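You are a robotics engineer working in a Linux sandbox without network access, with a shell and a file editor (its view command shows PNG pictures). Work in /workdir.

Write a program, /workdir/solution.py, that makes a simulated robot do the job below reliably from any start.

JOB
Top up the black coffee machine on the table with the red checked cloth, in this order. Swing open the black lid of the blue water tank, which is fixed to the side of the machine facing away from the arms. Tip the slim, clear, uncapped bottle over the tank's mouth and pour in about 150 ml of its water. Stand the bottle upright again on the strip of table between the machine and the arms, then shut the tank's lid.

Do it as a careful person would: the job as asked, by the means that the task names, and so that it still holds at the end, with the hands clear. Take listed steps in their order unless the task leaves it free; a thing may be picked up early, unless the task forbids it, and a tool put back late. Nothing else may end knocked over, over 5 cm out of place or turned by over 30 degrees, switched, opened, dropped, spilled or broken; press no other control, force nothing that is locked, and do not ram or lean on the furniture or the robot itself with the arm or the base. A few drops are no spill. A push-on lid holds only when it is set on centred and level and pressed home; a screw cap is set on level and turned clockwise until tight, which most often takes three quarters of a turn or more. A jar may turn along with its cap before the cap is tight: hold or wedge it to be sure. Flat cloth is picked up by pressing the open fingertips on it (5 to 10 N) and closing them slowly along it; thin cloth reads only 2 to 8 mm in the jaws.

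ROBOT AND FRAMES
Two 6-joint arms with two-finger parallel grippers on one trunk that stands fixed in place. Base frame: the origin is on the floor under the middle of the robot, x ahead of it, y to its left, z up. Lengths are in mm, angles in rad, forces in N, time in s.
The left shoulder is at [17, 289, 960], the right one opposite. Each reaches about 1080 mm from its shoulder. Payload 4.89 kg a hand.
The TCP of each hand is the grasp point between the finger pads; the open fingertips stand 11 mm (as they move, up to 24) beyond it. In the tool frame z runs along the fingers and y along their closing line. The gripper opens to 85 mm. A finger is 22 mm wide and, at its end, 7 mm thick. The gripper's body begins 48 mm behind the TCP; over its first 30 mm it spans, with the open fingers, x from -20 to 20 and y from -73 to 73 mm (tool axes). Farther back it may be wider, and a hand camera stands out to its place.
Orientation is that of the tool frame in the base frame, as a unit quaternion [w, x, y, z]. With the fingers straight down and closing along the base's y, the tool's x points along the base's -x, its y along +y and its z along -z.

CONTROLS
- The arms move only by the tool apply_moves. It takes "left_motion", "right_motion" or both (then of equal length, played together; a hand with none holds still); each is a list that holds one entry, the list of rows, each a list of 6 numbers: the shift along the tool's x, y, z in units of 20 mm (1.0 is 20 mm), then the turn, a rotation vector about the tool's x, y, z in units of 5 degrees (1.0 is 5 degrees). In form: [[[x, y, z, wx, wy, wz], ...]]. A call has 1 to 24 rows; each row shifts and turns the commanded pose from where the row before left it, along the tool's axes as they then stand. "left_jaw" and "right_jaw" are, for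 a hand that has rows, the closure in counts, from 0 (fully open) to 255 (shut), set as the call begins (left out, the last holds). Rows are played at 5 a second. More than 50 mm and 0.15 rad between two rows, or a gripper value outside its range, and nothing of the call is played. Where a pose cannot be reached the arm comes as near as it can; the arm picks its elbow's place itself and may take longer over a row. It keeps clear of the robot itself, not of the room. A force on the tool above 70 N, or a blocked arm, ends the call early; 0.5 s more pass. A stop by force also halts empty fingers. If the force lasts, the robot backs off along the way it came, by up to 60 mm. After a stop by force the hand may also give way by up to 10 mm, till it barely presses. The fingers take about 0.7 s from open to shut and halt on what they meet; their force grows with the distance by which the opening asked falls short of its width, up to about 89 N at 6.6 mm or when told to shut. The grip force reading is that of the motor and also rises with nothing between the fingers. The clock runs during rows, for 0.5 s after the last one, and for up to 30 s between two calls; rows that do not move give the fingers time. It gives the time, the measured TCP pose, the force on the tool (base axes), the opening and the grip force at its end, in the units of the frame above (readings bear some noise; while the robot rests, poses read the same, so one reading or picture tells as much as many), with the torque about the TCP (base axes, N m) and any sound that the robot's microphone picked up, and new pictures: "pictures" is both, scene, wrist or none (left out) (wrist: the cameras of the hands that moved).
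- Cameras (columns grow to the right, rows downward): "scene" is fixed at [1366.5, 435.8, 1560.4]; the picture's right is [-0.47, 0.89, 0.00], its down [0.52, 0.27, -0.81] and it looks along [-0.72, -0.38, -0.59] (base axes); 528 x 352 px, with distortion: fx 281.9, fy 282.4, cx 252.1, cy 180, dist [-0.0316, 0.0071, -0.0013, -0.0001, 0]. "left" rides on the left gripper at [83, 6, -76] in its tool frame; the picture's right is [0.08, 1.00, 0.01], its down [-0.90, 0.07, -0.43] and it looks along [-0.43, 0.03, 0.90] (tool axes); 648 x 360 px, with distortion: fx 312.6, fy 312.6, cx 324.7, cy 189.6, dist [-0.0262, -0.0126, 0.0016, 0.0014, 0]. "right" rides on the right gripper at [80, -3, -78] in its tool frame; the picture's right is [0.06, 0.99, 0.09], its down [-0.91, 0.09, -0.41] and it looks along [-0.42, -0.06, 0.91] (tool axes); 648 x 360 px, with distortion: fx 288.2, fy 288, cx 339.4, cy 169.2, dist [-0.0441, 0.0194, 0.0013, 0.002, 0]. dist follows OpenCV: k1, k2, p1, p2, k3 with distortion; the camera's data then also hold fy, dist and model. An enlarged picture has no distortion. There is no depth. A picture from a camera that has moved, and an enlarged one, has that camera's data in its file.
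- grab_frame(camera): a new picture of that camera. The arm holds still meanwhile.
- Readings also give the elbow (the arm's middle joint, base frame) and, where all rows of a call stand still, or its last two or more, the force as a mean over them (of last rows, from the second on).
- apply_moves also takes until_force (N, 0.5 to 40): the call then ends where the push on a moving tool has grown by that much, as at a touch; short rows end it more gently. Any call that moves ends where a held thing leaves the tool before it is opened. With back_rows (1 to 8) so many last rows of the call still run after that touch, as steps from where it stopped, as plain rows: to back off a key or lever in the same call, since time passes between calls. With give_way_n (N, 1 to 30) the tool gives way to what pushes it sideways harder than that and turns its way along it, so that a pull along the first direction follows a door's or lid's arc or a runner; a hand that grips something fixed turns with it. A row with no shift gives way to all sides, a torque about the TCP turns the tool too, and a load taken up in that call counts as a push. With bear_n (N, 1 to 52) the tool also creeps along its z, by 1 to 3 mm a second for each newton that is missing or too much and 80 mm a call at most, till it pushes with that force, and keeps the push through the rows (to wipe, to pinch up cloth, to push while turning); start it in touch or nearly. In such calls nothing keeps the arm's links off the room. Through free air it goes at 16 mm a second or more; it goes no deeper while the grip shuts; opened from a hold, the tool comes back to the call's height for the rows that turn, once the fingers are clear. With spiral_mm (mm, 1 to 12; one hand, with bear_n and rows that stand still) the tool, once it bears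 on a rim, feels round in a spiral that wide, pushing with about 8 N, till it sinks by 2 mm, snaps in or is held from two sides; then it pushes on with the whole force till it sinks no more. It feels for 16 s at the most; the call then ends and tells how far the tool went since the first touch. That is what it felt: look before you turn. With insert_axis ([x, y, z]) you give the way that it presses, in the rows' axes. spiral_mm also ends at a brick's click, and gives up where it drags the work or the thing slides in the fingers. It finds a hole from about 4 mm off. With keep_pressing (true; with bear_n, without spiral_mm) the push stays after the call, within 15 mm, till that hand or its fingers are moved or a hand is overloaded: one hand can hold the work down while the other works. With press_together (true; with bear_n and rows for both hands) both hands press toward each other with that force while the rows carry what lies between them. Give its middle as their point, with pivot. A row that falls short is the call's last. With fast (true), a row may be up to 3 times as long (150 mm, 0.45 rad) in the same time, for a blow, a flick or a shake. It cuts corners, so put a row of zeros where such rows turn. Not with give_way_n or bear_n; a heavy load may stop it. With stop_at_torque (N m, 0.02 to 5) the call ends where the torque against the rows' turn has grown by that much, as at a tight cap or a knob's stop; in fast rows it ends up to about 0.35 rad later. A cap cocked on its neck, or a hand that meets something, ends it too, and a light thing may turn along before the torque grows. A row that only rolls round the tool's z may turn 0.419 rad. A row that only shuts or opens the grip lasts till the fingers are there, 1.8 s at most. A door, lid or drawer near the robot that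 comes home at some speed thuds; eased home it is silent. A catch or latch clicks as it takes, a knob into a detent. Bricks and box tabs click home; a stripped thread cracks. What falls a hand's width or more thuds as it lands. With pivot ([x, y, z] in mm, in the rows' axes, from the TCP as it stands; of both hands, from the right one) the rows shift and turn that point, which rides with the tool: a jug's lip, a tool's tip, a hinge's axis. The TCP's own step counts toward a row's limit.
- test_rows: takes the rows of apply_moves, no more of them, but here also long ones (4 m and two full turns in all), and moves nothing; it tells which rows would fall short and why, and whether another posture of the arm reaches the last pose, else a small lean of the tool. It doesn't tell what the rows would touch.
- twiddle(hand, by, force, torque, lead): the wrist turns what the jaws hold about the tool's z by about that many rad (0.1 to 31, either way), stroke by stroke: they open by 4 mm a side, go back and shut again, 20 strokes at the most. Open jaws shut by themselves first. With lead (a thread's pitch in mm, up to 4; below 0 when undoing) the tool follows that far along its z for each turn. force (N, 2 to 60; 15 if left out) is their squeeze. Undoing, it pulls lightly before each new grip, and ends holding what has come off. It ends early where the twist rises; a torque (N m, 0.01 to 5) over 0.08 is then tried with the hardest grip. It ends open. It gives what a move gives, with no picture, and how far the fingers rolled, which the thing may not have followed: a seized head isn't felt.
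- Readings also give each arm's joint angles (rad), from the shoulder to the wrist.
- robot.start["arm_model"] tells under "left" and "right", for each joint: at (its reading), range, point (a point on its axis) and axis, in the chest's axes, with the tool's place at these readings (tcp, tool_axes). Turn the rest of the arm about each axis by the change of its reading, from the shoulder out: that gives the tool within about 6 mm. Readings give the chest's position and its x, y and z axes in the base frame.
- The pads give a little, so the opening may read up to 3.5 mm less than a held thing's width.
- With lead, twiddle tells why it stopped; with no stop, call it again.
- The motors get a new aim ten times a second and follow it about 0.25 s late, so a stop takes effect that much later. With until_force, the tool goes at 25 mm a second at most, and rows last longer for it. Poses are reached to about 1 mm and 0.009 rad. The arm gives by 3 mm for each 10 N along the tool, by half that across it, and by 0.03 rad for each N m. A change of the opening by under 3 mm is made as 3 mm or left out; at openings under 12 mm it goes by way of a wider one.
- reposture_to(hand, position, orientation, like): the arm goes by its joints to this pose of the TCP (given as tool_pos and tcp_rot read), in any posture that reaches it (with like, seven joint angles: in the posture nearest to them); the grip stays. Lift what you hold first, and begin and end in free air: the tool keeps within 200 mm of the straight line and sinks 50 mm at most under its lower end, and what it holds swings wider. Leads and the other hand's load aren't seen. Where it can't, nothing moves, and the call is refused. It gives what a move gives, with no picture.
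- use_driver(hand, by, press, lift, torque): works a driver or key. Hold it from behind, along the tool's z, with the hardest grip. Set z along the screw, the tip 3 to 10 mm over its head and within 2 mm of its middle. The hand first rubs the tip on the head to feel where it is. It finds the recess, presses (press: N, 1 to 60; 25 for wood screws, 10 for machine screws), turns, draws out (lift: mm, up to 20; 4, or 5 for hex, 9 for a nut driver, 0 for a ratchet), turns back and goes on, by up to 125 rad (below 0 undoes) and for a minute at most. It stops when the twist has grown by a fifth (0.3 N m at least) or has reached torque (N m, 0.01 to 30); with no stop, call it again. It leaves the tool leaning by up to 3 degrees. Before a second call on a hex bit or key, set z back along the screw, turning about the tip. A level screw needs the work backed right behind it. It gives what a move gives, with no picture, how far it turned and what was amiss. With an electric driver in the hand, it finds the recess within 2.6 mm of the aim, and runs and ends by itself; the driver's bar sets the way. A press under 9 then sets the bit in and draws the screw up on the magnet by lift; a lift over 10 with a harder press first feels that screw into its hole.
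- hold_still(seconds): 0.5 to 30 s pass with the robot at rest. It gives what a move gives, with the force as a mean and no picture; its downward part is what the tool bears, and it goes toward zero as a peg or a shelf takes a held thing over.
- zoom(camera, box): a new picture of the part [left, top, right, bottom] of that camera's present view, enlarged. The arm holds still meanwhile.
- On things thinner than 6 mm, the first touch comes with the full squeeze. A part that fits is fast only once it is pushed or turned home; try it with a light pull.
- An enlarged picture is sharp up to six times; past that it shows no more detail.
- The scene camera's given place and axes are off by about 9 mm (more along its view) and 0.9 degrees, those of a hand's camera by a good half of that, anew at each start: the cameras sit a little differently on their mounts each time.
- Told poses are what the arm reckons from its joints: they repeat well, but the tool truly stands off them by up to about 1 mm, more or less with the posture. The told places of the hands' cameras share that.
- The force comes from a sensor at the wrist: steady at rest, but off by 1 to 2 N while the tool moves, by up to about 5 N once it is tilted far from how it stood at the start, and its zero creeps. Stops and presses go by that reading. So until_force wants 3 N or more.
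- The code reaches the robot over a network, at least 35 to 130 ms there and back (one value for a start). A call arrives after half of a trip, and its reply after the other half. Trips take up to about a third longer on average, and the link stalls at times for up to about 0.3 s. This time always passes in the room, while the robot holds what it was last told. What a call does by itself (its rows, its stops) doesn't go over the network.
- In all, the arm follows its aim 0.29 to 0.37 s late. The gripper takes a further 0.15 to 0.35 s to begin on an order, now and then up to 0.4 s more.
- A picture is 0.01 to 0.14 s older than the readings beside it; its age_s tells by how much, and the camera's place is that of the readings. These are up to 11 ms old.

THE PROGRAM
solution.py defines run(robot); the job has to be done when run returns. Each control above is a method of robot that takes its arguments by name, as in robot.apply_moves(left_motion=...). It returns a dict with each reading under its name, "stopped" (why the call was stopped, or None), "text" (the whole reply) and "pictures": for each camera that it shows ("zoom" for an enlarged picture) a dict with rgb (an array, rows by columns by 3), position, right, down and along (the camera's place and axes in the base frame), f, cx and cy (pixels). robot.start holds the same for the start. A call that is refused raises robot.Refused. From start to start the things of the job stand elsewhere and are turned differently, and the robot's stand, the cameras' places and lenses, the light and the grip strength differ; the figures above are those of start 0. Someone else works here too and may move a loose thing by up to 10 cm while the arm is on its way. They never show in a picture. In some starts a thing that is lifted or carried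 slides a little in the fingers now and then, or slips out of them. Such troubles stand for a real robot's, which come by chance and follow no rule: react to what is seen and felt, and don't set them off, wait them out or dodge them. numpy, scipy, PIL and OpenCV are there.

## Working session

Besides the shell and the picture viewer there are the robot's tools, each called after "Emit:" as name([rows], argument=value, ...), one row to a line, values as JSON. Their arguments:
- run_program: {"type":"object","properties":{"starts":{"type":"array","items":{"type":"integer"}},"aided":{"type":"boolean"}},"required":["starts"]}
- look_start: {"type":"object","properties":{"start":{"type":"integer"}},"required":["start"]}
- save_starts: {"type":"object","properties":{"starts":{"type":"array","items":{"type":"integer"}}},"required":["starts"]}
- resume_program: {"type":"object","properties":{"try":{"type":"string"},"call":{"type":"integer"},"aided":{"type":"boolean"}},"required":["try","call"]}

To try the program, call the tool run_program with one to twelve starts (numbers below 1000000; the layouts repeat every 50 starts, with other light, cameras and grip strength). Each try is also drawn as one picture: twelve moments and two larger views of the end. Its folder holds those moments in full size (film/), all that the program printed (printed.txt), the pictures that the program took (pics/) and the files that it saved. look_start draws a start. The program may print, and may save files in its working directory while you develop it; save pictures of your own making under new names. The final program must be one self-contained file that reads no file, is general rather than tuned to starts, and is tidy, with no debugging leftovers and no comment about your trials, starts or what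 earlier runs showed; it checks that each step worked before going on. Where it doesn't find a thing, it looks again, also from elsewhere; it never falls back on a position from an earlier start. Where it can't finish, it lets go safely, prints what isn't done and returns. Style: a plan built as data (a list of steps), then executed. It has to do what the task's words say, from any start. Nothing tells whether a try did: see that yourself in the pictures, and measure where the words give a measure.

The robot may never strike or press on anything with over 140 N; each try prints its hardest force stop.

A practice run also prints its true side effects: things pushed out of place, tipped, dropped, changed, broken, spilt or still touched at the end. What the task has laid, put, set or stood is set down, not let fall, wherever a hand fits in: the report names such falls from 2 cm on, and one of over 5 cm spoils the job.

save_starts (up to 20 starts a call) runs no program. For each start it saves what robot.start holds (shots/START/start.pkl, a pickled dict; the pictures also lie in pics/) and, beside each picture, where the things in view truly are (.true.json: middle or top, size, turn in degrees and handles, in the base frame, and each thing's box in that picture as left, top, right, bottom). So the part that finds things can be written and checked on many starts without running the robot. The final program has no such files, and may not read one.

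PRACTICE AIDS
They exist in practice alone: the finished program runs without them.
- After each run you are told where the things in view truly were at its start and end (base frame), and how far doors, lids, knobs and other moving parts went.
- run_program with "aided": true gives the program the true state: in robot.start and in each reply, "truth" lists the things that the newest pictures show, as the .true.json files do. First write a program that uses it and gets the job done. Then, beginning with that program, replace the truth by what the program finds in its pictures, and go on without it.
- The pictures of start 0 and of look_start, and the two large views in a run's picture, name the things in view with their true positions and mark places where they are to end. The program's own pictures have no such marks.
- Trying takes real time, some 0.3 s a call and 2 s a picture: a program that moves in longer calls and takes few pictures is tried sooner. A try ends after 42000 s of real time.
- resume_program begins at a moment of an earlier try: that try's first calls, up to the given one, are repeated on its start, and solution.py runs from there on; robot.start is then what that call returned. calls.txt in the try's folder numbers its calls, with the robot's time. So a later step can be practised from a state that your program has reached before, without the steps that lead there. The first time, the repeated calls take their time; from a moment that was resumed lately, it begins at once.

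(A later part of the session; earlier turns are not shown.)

View /workdir/pics/a.png

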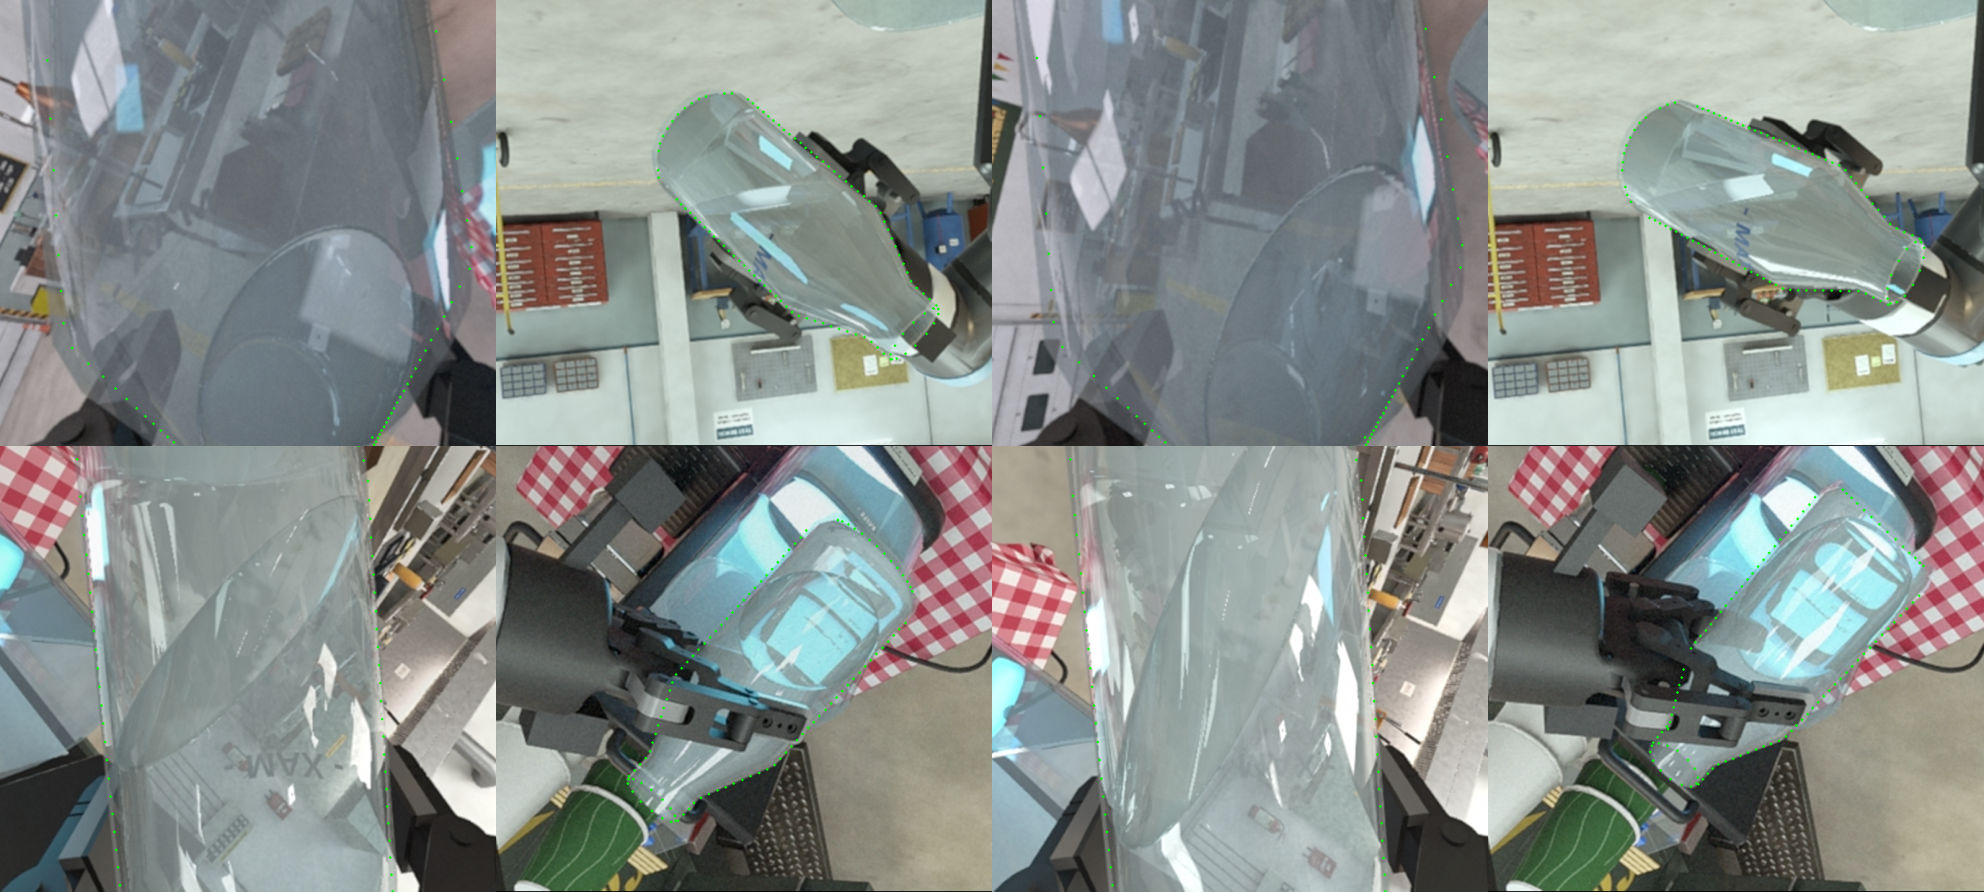

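```bash
cd /workdir && wc -l src/*.py dev/*.py && cat src/p1_geom.py src/p2_arm.py
```

```text
    80 src/p1_geom.py
   120 src/p2_arm.py
   172 src/p3_room.py
    86 src/p4_hands.py
   254 src/p5_choose.py
   198 src/p6_see.py
   108 src/p7_bottle.py
   251 src/p8_job.py
    35 dev/aid.py
    92 dev/base.py
    23 dev/e1.py
    13 dev/e2.py
    23 dev/e3.py
    17 dev/e4.py
    28 dev/e5.py
     7 dev/e5h.py
    22 dev/e6.py
    17 dev/e7.py
    21 dev/e8.py
    33 dev/e9.py
     3 dev/ed.py
   111 dev/j1.py
    38 dev/lib.py
    11 dev/mont.py
    44 dev/rec.py
    11 dev/show.py
    44 dev/study.py
    30 dev/study2.py
    24 dev/study3.py
    27 dev/study4.py
    10 dev/summ.py
    22 dev/summ2.py
     4 dev/t_bot.py
     9 dev/t_bot2.py
    18 dev/t_cloth.py
    10 dev/t_clut.py
    15 dev/t_fit.py
    18 dev/t_fit2.py
    30 dev/t_grip.py
     7 dev/t_lid.py
     7 dev/t_ov.py
    28 dev/t_pour.py
    23 dev/t_prof.py
    18 dev/t_relay.py
    23 dev/t_self.py
     8 dev/t_spot.py
    18 dev/t_wat.py
    18 dev/t_watch.py
    21 dev/vis.py
  2250 total
"""Top up the coffee machine: open the tank, pour 150 ml, stand the bottle back, shut the tank.

Lengths are in mm, angles in rad, forces in N, volumes in ml.
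Machine frame: the origin lies on the lid's hinge, x runs along the hinge toward the machine's
back, y points from the machine toward the tank, z is up.
Bottle frame: the origin is the middle of its foot, z runs toward its mouth.
"""
import itertools
from dataclasses import dataclass, replace
from functools import partial

import cv2
import numpy as np
from scipy import ndimage, optimize
from scipy.sparse.csgraph import dijkstra
from scipy.spatial.transform import Rotation

DEG = np.pi / 180
X, Y, Z = np.eye(3)


class Failed(Exception):
    """A step could not be done."""


# ---------------------------------------------------------------- geometry

def turn(axis, angle):
    """Pose(s) turned about the coordinate axis 0, 1 or 2."""
    angle = np.asarray(angle, float)
    pose = np.zeros(angle.shape + (4, 4))
    i, j = (axis + 1) % 3, (axis + 2) % 3
    pose[..., axis, axis] = pose[..., 3, 3] = 1
    pose[..., i, i] = pose[..., j, j] = np.cos(angle)
    pose[..., j, i] = np.sin(angle)
    pose[..., i, j] = -np.sin(angle)
    return pose


def shift(x, y, z):
    """Pose(s) shifted along the axes."""
    offset = np.stack(np.broadcast_arrays(x, y, z), -1)
    pose = np.tile(np.eye(4), offset.shape[:-1] + (1, 1))
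    pose[..., :3, 3] = offset
    return pose


def make_pose(position, axes):
    pose = np.eye(4)
    pose[:3, :3], pose[:3, 3] = axes, position
    return pose


def twist(vector):
    """The pose of a shift and a rotation vector."""
    return make_pose(vector[:3], Rotation.from_rotvec(vector[3:]).as_matrix())


def step_between(a, b):
    """Shift and rotation vector that lead from pose(s) a to b, in a's axes."""
    step = np.linalg.inv(a) @ b
    return np.concatenate([step[..., :3, 3], Rotation.from_matrix(step[..., :3, :3]).as_rotvec()], -1)


def carry(pose, points):
    """Points of a frame as its parent frame sees them, for one pose of it or for each of many."""
    origin = pose[..., None, :3, 3] if pose.ndim > 2 else pose[:3, 3]
    return np.asarray(points) @ np.swapaxes(pose[..., :3, :3], -1, -2) + origin


def straight(a, b, mm=30.0, rad=0.1):
    """Poses on the straight way from a (left out) to b."""
    step = step_between(a, b)
    count = int(np.ceil(max(np.linalg.norm(step[:3]) / mm, np.linalg.norm(step[3:]) / rad, 1)))
    return np.array([a @ twist(step * k / count) for k in range(1, count + 1)])


def grid(*axes):
    """All combinations of the axes' values, one to a row."""
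    return np.array(list(itertools.product(*axes)), float)


# ---------------------------------------------------------------- the arms

SIDES = {"left": 1, "right": -1}
OTHER = {"left": "right", "right": "left"}
UPPER_ARM, FOREARM, WRIST_SIDE, WRIST_LINK, HAND_LENGTH = 425.0, 392.0, 134.0, 100.0, 242.0
JOINT_LOW = np.array([-2.967, -1.658, 0.035, -1.152, -2.967, -3.054])
JOINT_HIGH = np.array([2.967, 1.955, 2.862, 4.765, 2.967, 3.054])
FINGERS_DOWN = turn(1, np.pi)
OPEN = 85.0


def shoulder(hand):
    return np.array([60.0, 420.0 * SIDES[hand], 960.0])


def arm_links(hand, joints):
    """Frames of the upper arm, forearm, wrist and tool."""
    s, q = SIDES[hand], np.moveaxis(np.asarray(joints), -1, 0)
    upper = shift(*shoulder(hand)) @ turn(2, -s * q[0]) @ turn(1, q[1])
    fore = upper @ shift(0, 0, UPPER_ARM) @ turn(1, q[2])
    wrist = fore @ shift(0, -s * WRIST_SIDE, FOREARM) @ turn(1, -q[3])
    tool = (wrist @ shift(WRIST_LINK, 0, 0) @ turn(0, s * (q[4] - np.pi / 2)) @ turn(2, s * q[5])
            @ (FINGERS_DOWN @ shift(0, 0, HAND_LENGTH)))
    return upper, fore, wrist, tool


def tool_pose(hand, joints):
    return arm_links(hand, joints)[3]


def solve_arm(hand, pose):
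    """Joint angles for tool pose(s), with the elbow up and the wrist unflipped; NaN out of reach."""
    s = SIDES[hand]
    wrist = pose[..., :3, 3] - HAND_LENGTH * pose[..., :3, 2] - shoulder(hand)
    radius = np.hypot(wrist[..., 0], wrist[..., 1])
    with np.errstate(invalid="ignore"):
        heading = np.arctan2(wrist[..., 1], wrist[..., 0]) + s * np.arcsin(WRIST_SIDE / radius)
        rest = turn(2, -heading) @ pose @ FINGERS_DOWN
        bend = np.arcsin(np.clip(-rest[..., 1, 2], -1, 1))
        pitch = np.arctan2(rest[..., 0, 2], rest[..., 2, 2])
        rest = turn(0, -bend) @ turn(1, -pitch) @ rest
        out = np.sqrt(radius ** 2 - WRIST_SIDE ** 2) - WRIST_LINK * np.cos(pitch)
        up = wrist[..., 2] + WRIST_LINK * np.sin(pitch)
        elbow = np.arccos((out ** 2 + up ** 2 - UPPER_ARM ** 2 - FOREARM ** 2) / (2 * UPPER_ARM * FOREARM))
    lean = np.arctan2(out, up) - np.arctan2(FOREARM * np.sin(elbow), UPPER_ARM + FOREARM * np.cos(elbow))
    nod = (lean + elbow - pitch + 1.335) % (2 * np.pi) - 1.335
    roll = s * np.arctan2(rest[..., 1, 0], rest[..., 0, 0])
    return np.stack([-s * heading, lean, elbow, nod, s * bend + np.pi / 2, roll], -1)


def joint_room(joints):
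    """How far the joints stay from their limits and from the arm's singular postures."""
    _, lean, elbow, nod, bend, _ = np.moveaxis(joints, -1, 0)
    out = UPPER_ARM * np.sin(lean) + FOREARM * np.sin(lean + elbow) + WRIST_LINK * np.cos(lean + elbow - nod)
    room = np.minimum(joints - JOINT_LOW, JOINT_HIGH - joints).min(-1) - 0.03
    return np.nan_to_num(np.minimum.reduce([room, elbow - 0.2, bend - 0.17, (out - 120) / 400]), nan=-1.0)


def ball_chain(a, b, radius, count):
    return np.c_[np.linspace(a, b, count), np.full(count, float(radius))]


def hand_balls(width, pads=True):
    """Balls (x, y, z, radius) that cover a hand at this opening, in its tool frame."""
    y = width / 2 + 8
    swing = np.arcsin((y - 13) / 57)
    z = 57 * np.cos(swing) - 77.5
    knuckle = np.array([31 + 32 * np.cos(0.6 - swing), 32 * np.sin(0.6 - swing) - 83.5])
    quarter = [[12, y, z - 1, 9], [5, y + 16, z - 5, 11], [12, y / 2 + 6, z / 2 - 39, 11]]
    if pads:
        quarter += [[6, y - 4, z + 40, 6.5], [6, y - 4, z + 22, 7]]
    half = np.vstack([quarter, np.multiply(quarter, [-1, 1, 1, 1]),
                      [[0, *knuckle, 15], [0, *(knuckle + [y + 16, z - 5]) / 2, 15], [0, 20, -86, 26]]])
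    middle = [[0, 0, -112, 42], [0, 0, -145, 42], [0, 0, -178, 42], [0, 0, -210, 42],
              [84, 0, -88, 25], [55, 0, -105, 16], [-42, 0, -82, 21], [-42, 0, -104, 21]]
    return np.vstack([half, half * [1, -1, 1, 1], middle])


def place_balls(frames, balls):
    centres = carry(frames, balls[:, :3])
    return np.concatenate([centres, np.broadcast_to(balls[:, 3:], centres.shape[:-1] + (1,))], -1)


def arm_balls(hand, joints, tool_balls):
    """Balls that cover the upper arm, forearm, wrist and tool, in the base frame."""
    s = SIDES[hand]
    upper = np.vstack([ball_chain([0, 0, 0], [0, -s * 150, 0], 68, 3),
                       ball_chain([0, -s * 138, 70], [0, -s * 138, 355], 50, 6),
                       ball_chain([0, -s * 150, UPPER_ARM], [0, -s * 10, UPPER_ARM], 66, 3)])
    fore = ball_chain([0, -s * 7, 70], [0, -s * 7, FOREARM - 55], 44, 6)
    wrist = np.vstack([ball_chain([0, s * 145, 0], [0, s * 45, 0], 48, 3), ball_chain([-15, 0, 0], [100, 0, 0], 50, 3)])
    return [place_balls(f, b) for f, b in zip(arm_links(hand, joints), (upper, fore, wrist, tool_balls))]


def ball_gap(a, b):
    """Least gap between two sets of balls."""
    squares = ((a[..., :3] ** 2).sum(-1)[..., :, None] + (b[..., :3] ** 2).sum(-1)[..., None, :]
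               - 2 * a[..., :3] @ np.swapaxes(b[..., :3], -1, -2))
    return (np.sqrt(np.abs(squares)) - a[..., :, None, 3] - b[..., None, :, 3]).min((-1, -2))


def box_gap(balls, boxes):
    """Least gap between balls and boxes (x from, to, y from, to, z from, to)."""
    gap = np.inf
    for box in np.asarray(boxes, float):
        outside = np.maximum(np.maximum(box[0::2] - balls[..., :3], balls[..., :3] - box[1::2]), 0)
        gap = np.minimum(gap, (np.sqrt(np.einsum("...i,...i", outside, outside)) - balls[..., 3]).min(-1))
    return gap


def hidden(eyes, points, boxes):
    """Whether boxes lie between eyes and points, all in one frame."""
    ray = points - eyes + 1e-6
    blocked = np.zeros(ray.shape[:-1], bool)
    for box in np.asarray(boxes, float):
        a, b = (box[0::2] - eyes) / ray, (box[1::2] - eyes) / ray
        blocked |= np.minimum(a, b).max(-1).clip(0) < np.maximum(a, b).min(-1).clip(None, 1)
    return blocked
```

```bash
cd /workdir && cat src/p3_room.py src/p4_hands.py
```

```text
# ---------------------------------------------------------------- the things and the free space

TABLE_Z = -347.5
TABLE_TOP = (-277.0, 273.0, -393.0, 143.0)
STRIP = (-245.0, 235.0, -377.0, -257.0)
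TABLE_BOX = [-300, 296, -415, 165, -1100, TABLE_Z]
MACHINE_BOXES = [
    [-82, 138, -222, 0, TABLE_Z, 22],        # housing
    [-212, -70, -168, -18, TABLE_Z, -285],   # drip tray
    [-160, -80, -132, -52, TABLE_Z, -195],   # cup on the tray
    [-185, -70, -142, -42, -160, -28],       # brewing head
    [-10, 60, -240, -200, -170, -100],       # power knob
    [-80, 76, -100, -18, 0, 212],            # stacked cups
    [-80, 140, -212, -118, 0, 108],          # cup, sugar and stirrers
]
CLUTTER_HEIGHT = 32.0
MAP_MIDDLE, MAP_REACH, MAP_STEP = shift(0, -125, TABLE_Z), 400.0, 4.0
TANK_BOX = [-56, 120, -5, 112, TABLE_Z, -17]
STAND_BOXES = [[-110, 170, -550, 550, 735, 800], [-80, 25, -40, 40, 0, 1500], [-130, 60, -110, 110, 1450, 1800],
               [-15, 135, 345, 495, 790, 960], [-15, 135, -495, -345, 790, 960],
               [-900, -250, -2e3, 2e3, 0, 3e3], [-900, 2e3, 900, 2e3, 0, 3e3], [-900, 2e3, -2e3, -900, 0, 3e3]]
MOUTH = np.array([32.0, 53.0, -17.0])
MOUTH_RADII = np.array([84.0, 55.0])
LID_OPEN = 80 * DEG
LID_BOXES = [[-59, 123, 0, 116, -14, 0], [-14, 76, 116, 139, -13, -1]]
HANDLE_MIDDLE, HANDLE_HALF, HANDLE_RADIUS = np.array([31.0, 133.0, -7.0]), 39.5, 5.5
BOTTLE_HEIGHT, BOTTLE_RADIUS, NECK_RADIUS = 195.0, 39.0, 19.0
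BOTTLE_SHAPE = np.array([[0, 33.5], [9, 40.0], [130, 40.0], [175, 20.0], [195, 20.0]])
FACET = 36 * DEG
BOTTLE_BALLS = np.vstack([ball_chain([0, 0, 42], [0, 0, 122], 42, 4), [[0, 0, 158, 29], [0, 0, 182, 23]],
                          [[27 * np.cos(a), 27 * np.sin(a), 13, 14] for a in np.arange(8) * np.pi / 4]])
CLEARANCE, OWN_CLEARANCE = 30.0, 21.0
CARRY_TILT, MOST_TILT = 45 * DEG, 102 * DEG
JOINT_WEIGHTS = np.array([1.6, 1.6, 1.2, 0.7, 0.7, 0.4])
RNG = np.random.default_rng(0)


@dataclass
class Room:
    """What an arm has to keep clear of; other_arm holds that arm's balls as it stands, then as it will."""
    machine: np.ndarray
    lid_angles: tuple = (0.0, 20 * DEG, 40 * DEG)
    bottle: np.ndarray = None
    clutter: np.ndarray = None
    other_arm: tuple = ()

    def standing(self, spot):
        """The pose of a bottle that stands on the table at this spot of the machine frame."""
        return self.machine @ shift(spot[0], spot[1], TABLE_Z)

    def elbow_room(self, spots):
        """Distance from spots of the machine frame to the nearest part of the table not seen bare."""
        if self.clutter is None:
            return np.zeros(spots.shape[:-1])
        cells = np.clip((spots - MAP_MIDDLE[:2, 3] + MAP_REACH) // MAP_STEP, 0, len(self.clutter) - 1).astype(int)
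        return self.clutter[cells[..., 0], cells[..., 1]]

    def hides(self, eyes, points):
        """Whether the machine or the other arm lies between eyes and points of the machine frame."""
        blocked = hidden(eyes, points, MACHINE_BOXES + [TANK_BOX])
        for lid in turn(0, -np.array(self.lid_angles)):
            blocked |= hidden(carry(lid, eyes), carry(lid, points), LID_BOXES)
        ray = eyes - points
        for *centre, radius in place_balls(np.linalg.inv(self.machine), self.other_arm[0]):
            if radius > 12:
                share = np.clip(((centre - points) * ray).sum(-1) / (ray * ray).sum(-1), 0, 1)
                blocked |= np.linalg.norm(points + share[..., None] * ray - centre, axis=-1) < radius
        return blocked

    def gap(self, hand, joints, tool_balls):
        """Least distance from the arm to anything else, for each set of joint angles."""
        upper, fore, wrist, tool = arm_balls(hand, joints, tool_balls)
        balls = np.concatenate([upper[..., 5:, :], fore, wrist, tool], -2)
        own = [box_gap(balls, STAND_BOXES), ball_gap(np.concatenate([wrist, tool], -2), upper),
               ball_gap(tool, np.concatenate([fore, wrist[..., :1, :]], -2))]
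        own += [ball_gap(balls, other) for other in self.other_arm]
        gaps = [2 * (np.minimum.reduce(own) - OWN_CLEARANCE)]
        if self.bottle is not None:
            gaps.append(ball_gap(balls, place_balls(self.standing(self.bottle), BOTTLE_BALLS[:6])))
        balls[..., :3] = carry(np.linalg.inv(self.machine), balls[..., :3])
        above = np.maximum(balls[..., 2] - TABLE_Z - CLUTTER_HEIGHT, 0)
        gaps.append((np.hypot(self.elbow_room(balls[..., :2]), above) - balls[..., 3]).min(-1))
        gaps.append(box_gap(balls, MACHINE_BOXES + [TABLE_BOX, TANK_BOX]))
        gaps += [box_gap(balls @ turn(0, angle), LID_BOXES) for angle in self.lid_angles]
        return np.minimum.reduce(gaps)

    def rate(self, hand, paths, tool_balls):
        """Joint angles along paths of tool poses, with each path's least joint room and least gap."""
        joints = solve_arm(hand, paths)
        room = joint_room(joints).min(-1)
        if paths.shape[1] > 1:
            room[np.abs(np.diff(joints, axis=1)).max((1, 2)) > 0.7] = -1
        gap = np.full(len(paths), -np.inf)
        reached = np.flatnonzero(room > 0)
        for part in np.array_split(reached, len(reached) // 100 + 1):
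            if len(part):
                gap[part] = self.gap(hand, joints[part], tool_balls).min(-1)
        return joints, room, gap

    def route(self, hand, start, goal, tool_balls, grip=None):
        """Joint waypoints from start to goal through free space; a bottle held by grip stays fairly upright."""
        ends = np.array([start, goal])
        least_room = min(0.02, joint_room(ends).min() - 0.005)
        end_gaps = self.gap(hand, ends, tool_balls)

        def advance(a, b, clearance):
            """The farthest posture that the straight way from a to b reaches."""
            line = np.linspace(a, b, int(np.abs((b - a) * JOINT_WEIGHTS).sum() / 0.05) + 2)
            for first in range(1, len(line), 16):
                joints = line[first:first + 16]
                away = np.linalg.norm((joints[:, None] - ends) * JOINT_WEIGHTS, axis=-1)
                needed = np.minimum(clearance, (end_gaps - 2 + 50 * away ** 2).min(-1))
                free = (self.gap(hand, joints, tool_balls) >= needed) & (joint_room(joints) > least_room)
                if grip is not None:
                    free &= tool_pose(hand, joints)[:, 2, :3] @ grip[2, :3] > np.cos(CARRY_TILT + 5 * DEG)
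                if not free.all():
                    return line[first + np.argmin(free) - 1]
            return b

        for clearance in (CLEARANCE, 0.7 * CLEARANCE, 0.4 * CLEARANCE):
            ways = (connect(start, goal, self.postures(hand, ends, grip), partial(advance, clearance=clearance))
                    for _ in range(3))
            ways = list(itertools.takewhile(bool, ways))
            if ways:
                return min(ways, key=lambda way: np.linalg.norm(np.diff(way, axis=0) * JOINT_WEIGHTS, axis=1).sum())
        raise Failed(f"the {hand} arm finds no free way")

    def postures(self, hand, ends, grip, count=6000):
        """Random postures: around and between two ends, and with the bottle upright anywhere about the machine."""
        share = np.clip(RNG.uniform(-0.5, 1.5, (count, 1)), 0, 1)
        spread = RNG.uniform(0.1, 1.0, (count, 1)) * RNG.normal(size=(count, 6)) / JOINT_WEIGHTS
        joints = ends[0] + share * (ends[1] - ends[0]) + spread
        if grip is not None:
            x, y, z, spin = RNG.uniform([-550, -700, -300, 0], [550, 450, 350, 2 * np.pi], (count, 4)).T
            joints = np.vstack([joints, solve_arm(hand, self.machine @ shift(x, y, z) @ turn(2, spin) @ grip)])
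            joints = joints[tool_pose(hand, joints)[:, 2, :3] @ grip[2, :3] > np.cos(CARRY_TILT)]
        return RNG.permutation(joints[joint_room(joints) > 0.05])[:1200]


def connect(start, goal, targets, advance):
    """Grow a tree of free moves from either end toward the targets till the two meet."""
    def grow(tree, target):
        tips = np.array([branch[-1] for branch in tree])
        branch = tree[np.linalg.norm((tips - target) * JOINT_WEIGHTS, axis=1).argmin()]
        reached = advance(branch[-1], target)
        if reached is not target:
            reached = 0.8 * reached + 0.2 * branch[-1]
        tree.append(branch + [reached])
        return reached

    if advance(start, goal) is goal:
        return [start, goal]
    trees = [[[start]], [[goal]]]
    for k, target in enumerate(targets):
        tip = grow(trees[k % 2], target)
        if grow(trees[1 - k % 2], tip) is tip:
            return shorten(trees[0][-1] + trees[1][-1][-2::-1], advance)
    return None


def shorten(way, advance):
    """Cut the corners of a way wherever that is free."""
    for _ in range(4):
        dense = [q for a, b in zip(way, way[1:]) for q in np.linspace(a, b, 5)[:-1]] + way[-1:]
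        here, way = 0, dense[:1]
        while here < len(dense) - 1:
            here = next(k for k in range(len(dense) - 1, here, -1)
                        if k == here + 1 or advance(dense[here], dense[k]) is dense[k])
            way.insert(0, dense[here])
    return way


# ---------------------------------------------------------------- driving the robot

ROW_UNITS = np.array([20.0] * 3 + [5 * DEG] * 3)
SHUT = 0.0
ABOVE_MIDDLE = 6 * DEG


class Hands:
    """The robot's controls in terms of poses."""

    def __init__(self, robot):
        self.robot = robot
        self.reading = robot.start
        self.aim = {hand: self.pose(hand) for hand in SIDES}

    def pose(self, hand):
        w, x, y, z = self.reading[hand + "_tcp_rot"]
        return make_pose(self.reading[hand + "_tool_pos"], Rotation.from_quat([x, y, z, w]).as_matrix())

    def joints(self, hand):
        return np.delete(np.array(self.reading[hand + "_joint angles"], float), 2)

    def width(self, hand):
        return self.reading[hand + "_width"]

    def force(self, hand, seconds=0.5):
        """The mean force on a hand at rest."""
        self.reading = self.robot.hold_still(seconds=seconds)
        return np.array(self.reading[hand + "_mean force"])

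    def follow(self, hand, poses, **options):
        """Play one row for each pose; returns why the robot stopped early, or None."""
        for part in np.array_split(poses, -(-len(poses) // 24)):
            rows = step_between(np.concatenate([[self.aim[hand]], part[:-1]]), part) / ROW_UNITS
            motion = {hand + "_motion": [rows.tolist()]}
            if "fall short" in self.robot.test_rows(**motion)["text"]:
                raise Failed(f"the {hand} arm cannot go the way that was planned")
            self.reading = self.robot.apply_moves(**motion, **options)
            stopped = self.reading["stopped"]
            if not stopped and "out of reach" in self.reading["text"]:
                stopped = "out of reach"
            self.aim[hand] = self.pose(hand) if stopped else part[-1]
            if stopped:
                return stopped
        return None

    def glide(self, hand, goals, mm=25.0, rad=0.08, **options):
        """Go straight from goal to goal, by at most mm and rad a row."""
        corners = [self.aim[hand], *goals]
        poses = np.concatenate([straight(a, b, mm, rad) for a, b in zip(corners, corners[1:])])
        return self.follow(hand, poses, **options)

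    def swing(self, hand, waypoints, pace=1.0):
        """Go from waypoint to waypoint by the joints, easing in and out of every call."""
        self.aim[hand] = self.pose(hand)
        for a, b in zip(waypoints, waypoints[1:]):
            fine = tool_pose(hand, np.linspace(a, b, 400))
            steps = step_between(fine[:-1], fine[1:])
            effort = np.maximum(np.linalg.norm(steps[:, :3], axis=1) / 38, np.linalg.norm(steps[:, 3:], axis=1) / 0.115)
            effort = np.r_[0, np.cumsum(np.maximum(effort, np.abs(b - a).max() / 399 / 0.13))] / pace
            calls = int(effort[-1] / 21) + 1
            count = int(effort[-1] / calls) + 3
            speed = np.tile(np.minimum(np.minimum(np.arange(count) + 1, count - np.arange(count)), 3), calls)
            share = np.interp(np.cumsum(speed) / speed.sum() * effort[-1], effort, np.linspace(0, 1, 400))
            for poses in np.split(tool_pose(hand, a + share[:, None] * (b - a)), calls):
                stopped = self.follow(hand, poses)
                if stopped or np.linalg.norm(step_between(self.pose(hand), poses[-1])[:3]) > 12:
                    raise Failed(f"the {hand} arm did not get through: {stopped or 'it is off its way'}")

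    def look(self, camera):
        return self.robot.grab_frame(camera=camera)["pictures"][camera]

    def look_closer(self, camera, span):
        """An enlarged picture that spans this angle, about the place where subjects are put."""
        first = self.robot.start["pictures"][camera]
        size = np.array(first["rgb"].shape[1::-1])
        half = size / 2 * min(span * first["f"] / size[1], 1)
        middle = np.clip([first["cx"], first["cy"] - first["f"] * np.tan(ABOVE_MIDDLE)], half, size - half)
        box = np.r_[middle - half, middle + half].round().astype(int).tolist()
        return self.robot.zoom(camera=camera, box=box)["pictures"]["zoom"]

    def set_jaw(self, hand, width):
        counts = int(np.clip(round(255 * (1 - width / OPEN)), 0, 255))
        self.reading = self.robot.apply_moves(**{hand + "_motion": [[[0.0] * 6] * 3], hand + "_jaw": counts})
```

```bash
cd /workdir && cat src/p5_choose.py
```

```text
# ---------------------------------------------------------------- choosing how to do each step

DEBUG = []


def best_of(rate, ranges, count=4000, rounds=7, brood=200, hints=(), first_spread=0.1):
    """A random search that narrows in on the choice of the highest merit; returns both."""
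    low, high = np.array(ranges, float).T
    choices = np.vstack([RNG.uniform(low, high, (count, len(low))), *hints])
    merit = np.concatenate([rate(part) for part in np.array_split(choices, count // 2000 + 1)])
    for spread in first_spread * 0.7 ** np.arange(rounds):
        best = np.argsort(-merit)[:brood // 10]
        parents, one, other = choices[RNG.choice(best, (3, brood))]
        noise = spread * (high - low) * RNG.normal(size=parents.shape)
        fresh = np.clip(parents + noise + (one - other) * RNG.uniform(-0.7, 0.7, (brood, 1)).clip(0), low, high)
        choices, merit = np.vstack([choices[best], fresh]), np.r_[merit[best], rate(fresh)]
    return merit.max(), choices[merit.argmax()]


def blend(*shares):
    """One merit from several margins, each given as a share of what would be ample; below 0 if one is lacking."""
    shares = np.clip(np.broadcast_arrays(*shares), -3, 1)
    DEBUG[:] = shares
    least = shares.min(0)
    return np.where(least > 0, least * (0.7 + 0.3 * shares.mean(0)), np.minimum(shares, 0).sum(0))


FINGERTIPS = np.vstack([grid(np.linspace(-11, 11, 7), [-7.5, 0, 7.5], np.linspace(-12, 24, 13)),
                        grid([-7, 0, 7], [-12.5, 12.5], np.linspace(-12, 12, 9))])
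LID_LEAD = 3 * DEG
BACK_OFF = shift(0, 0, -40.0)


def lid_half_thickness(points):
    """Half the thickness of the lid's plate or handle above points of the lid frame."""
    x, y = points[..., 0], points[..., 1]
    dx, dy = np.abs(x - HANDLE_MIDDLE[0]) - HANDLE_HALF + 8, y - HANDLE_MIDDLE[1] + 8
    off_bar = np.hypot(np.maximum(dx, 0), np.maximum(dy, 0)) + np.minimum(np.maximum(dx, dy), 0) - 8
    half = np.where((np.abs(off_bar) < HANDLE_RADIUS) & (y > 0),
                    np.sqrt(np.abs(HANDLE_RADIUS ** 2 - off_bar ** 2)), -np.inf)
    x0, x1, y0, y1, z0, z1 = LID_BOXES[0]
    return np.where((x > x0) & (x < x1) & (y > y0) & (y < y1), (z1 - z0) / 2, half)


def lid_touches(styles, side, angles):
    """Poses in the lid frame at which shut fingertips touch the handle from below (side -1) or above (1).

    A style is: the place along the handle, the fingers' bearing in the lid's plane, their dip
    through that plane with the lid shut and with it open, and their roll.
    """
    along, bearing, dip_shut, dip_open, roll = styles.T[..., None]
    dip = dip_shut + (dip_open - dip_shut) * np.clip(angles / LID_OPEN, 0, 1)
    poses = (shift(*HANDLE_MIDDLE) @ shift(along, 2.5, 0) @ turn(2, -bearing) @ turn(0, np.pi / 2 + dip)
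             @ turn(2, roll) @ shift(0, 0, -6.0))
    points = carry(poses, FINGERTIPS)
    poses[..., 2, 3] += side * (lid_half_thickness(points) - side * (points[..., 2] - HANDLE_MIDDLE[2])).max(-1)
    return poses


@dataclass
class Stroke:
    """A way to push the lid along its arc."""
    merit: float
    style: np.ndarray
    hand: str
    side: int

    def poses(self, machine, angles):
        angles = np.atleast_1d(angles)
        return machine @ turn(0, angles) @ lid_touches(self.style[None], self.side, angles)[0]


def choose_stroke(room, hand, side):
    """The roomiest way to lift the lid by its handle (side -1) or to press it shut (side 1)."""
    room = replace(room, lid_angles=())
    angles = np.linspace(-LID_LEAD * (side < 0), LID_OPEN + LID_LEAD * (side > 0), 7)
    body = hand_balls(SHUT, pads=False)
    tips = np.pad(FINGERTIPS[FINGERTIPS[:, 2] > 23], ((0, 0), (0, 1)))

    def rate(styles):
        touches = lid_touches(styles, side, angles)
        paths = room.machine @ turn(0, angles) @ touches
        paths = np.concatenate([paths[:, :1] @ BACK_OFF, paths, paths[:, -1:] @ BACK_OFF], 1)
        _, slack, gap = room.rate(hand, paths, body)
        lid_gap = box_gap(place_balls(touches, body), LID_BOXES).min(-1)
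        tip_gap = box_gap(place_balls(turn(0, angles) @ touches, tips), MACHINE_BOXES + [TANK_BOX]).min(-1)
        askew = 0.5 * styles[:, 2] ** 2 + 0.3 * styles[:, 3] ** 2 + 0.1 * np.sin(2 * styles[:, 4]) ** 2
        return blend(slack / 0.2, gap / 18, lid_gap / 9, tip_gap / 7) * (1 - askew)

    ranges = [(-34, 34), (-100 * DEG, 100 * DEG), (-10 * DEG, 35 * DEG), (-45 * DEG, 35 * DEG), (-2.4, 3.9)]
    st = Stroke(*best_of(rate, ranges), hand, side)
    rate(st.style[None])
    return st


STAND_OFF = shift(0, 0, -85.0)
LIFT = shift(0, 0, 65.0)
HELD_WIDTH = 2 * BOTTLE_RADIUS
TILTS = np.array([CARRY_TILT, 62 * DEG, 78 * DEG, 90 * DEG, MOST_TILT])


def bottle_gap(balls):
    """Least gap between a bottle and balls of its frame."""
    out, up = np.hypot(balls[..., 0], balls[..., 1])[..., None], balls[..., 2, None]
    heights = np.linspace(0, BOTTLE_HEIGHT, 40)
    apart = np.hypot(np.maximum(out - np.interp(heights, *BOTTLE_SHAPE.T), 0), up - heights)
    return (apart.min(-1) - balls[..., 3]).min(-1)


def side_grips():
    """Tool poses in the bottle frame that hold its body from the side and touch it with the pads alone."""
    height, pitch, roll = grid([75, 105], np.array([5, 13, 19, 25]) * DEG, [0, np.pi]).T
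    grips = shift(0, 0, height) @ turn(1, np.pi / 2 + pitch) @ turn(2, roll)
    return grips[bottle_gap(place_balls(grips, hand_balls(HELD_WIDTH, pads=False))) > 2.5]


def laden_balls(grip):
    """Balls that cover a hand and the bottle in it."""
    return np.vstack([hand_balls(HELD_WIDTH), place_balls(np.linalg.inv(grip), BOTTLE_BALLS)])


def tipped(styles, tilts):
    """Poses in the machine frame of a bottle tipped over the tank, with its lip just above the mouth.

    A style is: the bearing toward which it pours, the lip's place along the tank, the bottle's
    spin about its own axis, and extra height.
    """
    bearing, along, spin, extra = styles.T[..., None]
    rise = 18 + extra + BOTTLE_HEIGHT * np.maximum(np.cos(tilts), 0) + (BOTTLE_RADIUS - NECK_RADIUS) * np.sin(tilts)
    return (shift(*MOUTH) @ shift(along, 0, rise) @ turn(2, bearing) @ shift(-18, 0, 0) @ turn(1, tilts)
            @ shift(-NECK_RADIUS, 0, -BOTTLE_HEIGHT) @ turn(2, spin))


def choose_tipping(room, hand, grip, near, hints=()):
    """The roomiest style of pouring with this grip, not far from the joint angles near."""
    def rate(styles):
        joints, slack, gap = room.rate(hand, room.machine @ tipped(styles, TILTS) @ grip, laden_balls(grip))
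        way = np.linalg.norm(np.nan_to_num(joints[:, 0] - near) * JOINT_WEIGHTS, axis=1)
        return blend(slack / 0.3, gap / 14) * (1 - 0.06 * way - styles[:, 3] / 200 - np.abs(styles[:, 1]) / 300)

    return best_of(rate, [(-200 * DEG, 20 * DEG), (-22, 22), (-130 * DEG, 130 * DEG), (0, 25)], 500, 4, 60, hints)


def choose_stances(room, hand, grip, spots, step):
    """For each spot, the roomiest side from which to take or leave the bottle.

    Returns the merits, the bottle's spins and the joint angles with the bottle lifted.
    """
    spins = np.arange(0, 2 * np.pi, step)
    poses = (room.standing(spots.T)[:, None] @ turn(2, spins) @ grip).reshape(-1, 4, 4)
    joints, slack, gap = room.rate(hand, np.stack([poses @ STAND_OFF, poses, LIFT @ poses], 1), hand_balls(OPEN))
    merit = blend(slack / 0.25, gap / 25).reshape(len(spots), -1)
    best = np.argmax(merit + 0.1 * ndimage.gaussian_filter1d(merit.clip(0), 0.3 / step, mode="wrap"), 1)
    rows = np.arange(len(spots))
    return merit[rows, best], spins[best], joints[rows * len(spins) + best, -1]


def on_strip(spots):
    """Whether a bottle at these spots stands wholly on the strip."""
    middle, half = np.add(STRIP[0::2], STRIP[1::2]) / 2, np.subtract(STRIP[1::2], STRIP[0::2]) / 2
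    return np.all(np.abs(spots - middle) <= half - BOTTLE_RADIUS, axis=-1)


@dataclass
class Leg:
    """One hand's turn with the bottle: it takes it, pours if tipping is given, and leaves it at the spot."""
    hand: str
    grip: np.ndarray
    spot: np.ndarray
    tipping: np.ndarray = None


def choose_legs(room, with_pour):
    """The roomiest way of the bottle onto the strip, by way of the tank if asked.

    Where no one hand reaches everything, the hands pass the bottle on by standing it on the table.
    """
    spots = grid(np.arange(-195, 216, 25), np.mean(STRIP[2:]) + np.r_[-22, 0:401:40])
    spots = np.vstack([room.bottle, spots[room.elbow_room(spots) > BOTTLE_RADIUS + 3]])
    room = replace(room, bottle=None)
    holds = list(itertools.product(SIDES, side_grips()))
    merits, _, joints = map(np.array, zip(*(choose_stances(room, *hold, spots, 9 * DEG) for hold in holds)))

    def cost(merit):
        return 1 / np.maximum(merit, 1e-6)

    reach = cost(merits)
    crowding = cost(np.minimum((room.elbow_room(spots) - BOTTLE_RADIUS) / 25, 1))
    way = np.linalg.norm(np.nan_to_num(joints[:, :, None] - joints[:, None]) * JOINT_WEIGHTS, axis=-1)
    moving = reach[:, :, None] + reach[:, None] + crowding + 0.1 * way
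    pouring, tippings = np.full_like(moving, 1e7), {}
    for k in range(len(holds) * with_pour):
        merit, tippings[k] = choose_tipping(room, *holds[k], joints[k, 0])
        pouring[k] = moving[k] + 2 * cost(merit)
    count = len(spots)
    graph = np.block([[moving.min(0), pouring.min(0)], [np.zeros((count, count)), moving.min(0)]])
    total, before = dijkstra(graph, indices=0 if with_pour else count, return_predecessors=True)
    node = count + np.argmin(total[count:] + 1e6 * ~on_strip(spots))
    if total[node] > 1e3 or not on_strip(spots[node - count]):
        raise Failed("the hands have no room to handle the bottle")
    DEBUG[:] = [total[node]]
    legs = []
    while before[node] >= 0:
        pours, a, b = before[node] < count <= node, before[node] % count, node % count
        k = (pouring if pours else moving)[:, a, b].argmin()
        legs.insert(0, Leg(*holds[k], spots[b], tippings[k] if pours else None))
        DEBUG.insert(1, np.r_[merits[k, a], merits[k, b], 1 / crowding[b], 2 / (pouring - moving)[k, a, b]])
        node = before[node]
    return legs


PARKED = np.array([-0.7, -0.25, 1.3, 1.0, 1.57, 0.0])


@dataclass
class Subject:
    """Something to look at: its middle's pose and its points in the machine frame, and where to see it from."""
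    middle: np.ndarray
    points: np.ndarray
    slants: tuple
    distances: tuple


def bottle_subject(pose, slants, distances):
    points = carry(pose, grid([-25, 25], [-25, 25], [10, 50, 100, 180]))
    return Subject(pose @ shift(0, 0, BOTTLE_HEIGHT / 2), points, slants, distances)


def choose_view(room, hand, eye, subject, near, before):
    """Joint angles, not far from near, at which a hand's camera has the subject in clear view.

    eye is the camera's pose in the tool frame; the view is to differ from the views before.
    """
    def cameras(choices):
        bearing, slant, distance, roll = choices.T
        return (subject.middle @ turn(2, bearing) @ turn(1, np.pi - slant) @ turn(2, roll + bearing)
                @ shift(0, 0, -distance) @ turn(0, -ABOVE_MIDDLE))

    def rate(choices):
        poses = cameras(choices)
        joints, slack, gap = room.rate(hand, (room.machine @ poses @ np.linalg.inv(eye))[:, None], hand_balls(OPEN))
        clear = 1 - room.hides(poses[:, None, :3, 3], subject.points).mean(1)
        way = np.linalg.norm(np.nan_to_num(joints[:, 0] - near) * JOINT_WEIGHTS, axis=1)
        steps = [step_between(view.pose, room.machine @ poses) for view in before]
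        novelty = [np.hypot(step[:, 3], step[:, 4]) / (28 * DEG) for step in steps]
        novelty += [np.abs(step[:, 5]) / (50 * DEG) for step in steps]
        return blend(slack / 0.25, gap / 60, *novelty) * (0.02 + clear ** 2) * (1 - 0.06 * way)

    merit, choice = best_of(rate, [(-np.pi, np.pi), subject.slants, subject.distances, (-np.pi, np.pi)], 1900, 3, 100)
    if merit <= 0:
        raise Failed(f"the {hand} hand has no place to look from")
    return solve_arm(hand, room.machine @ cameras(choice) @ np.linalg.inv(eye))
```

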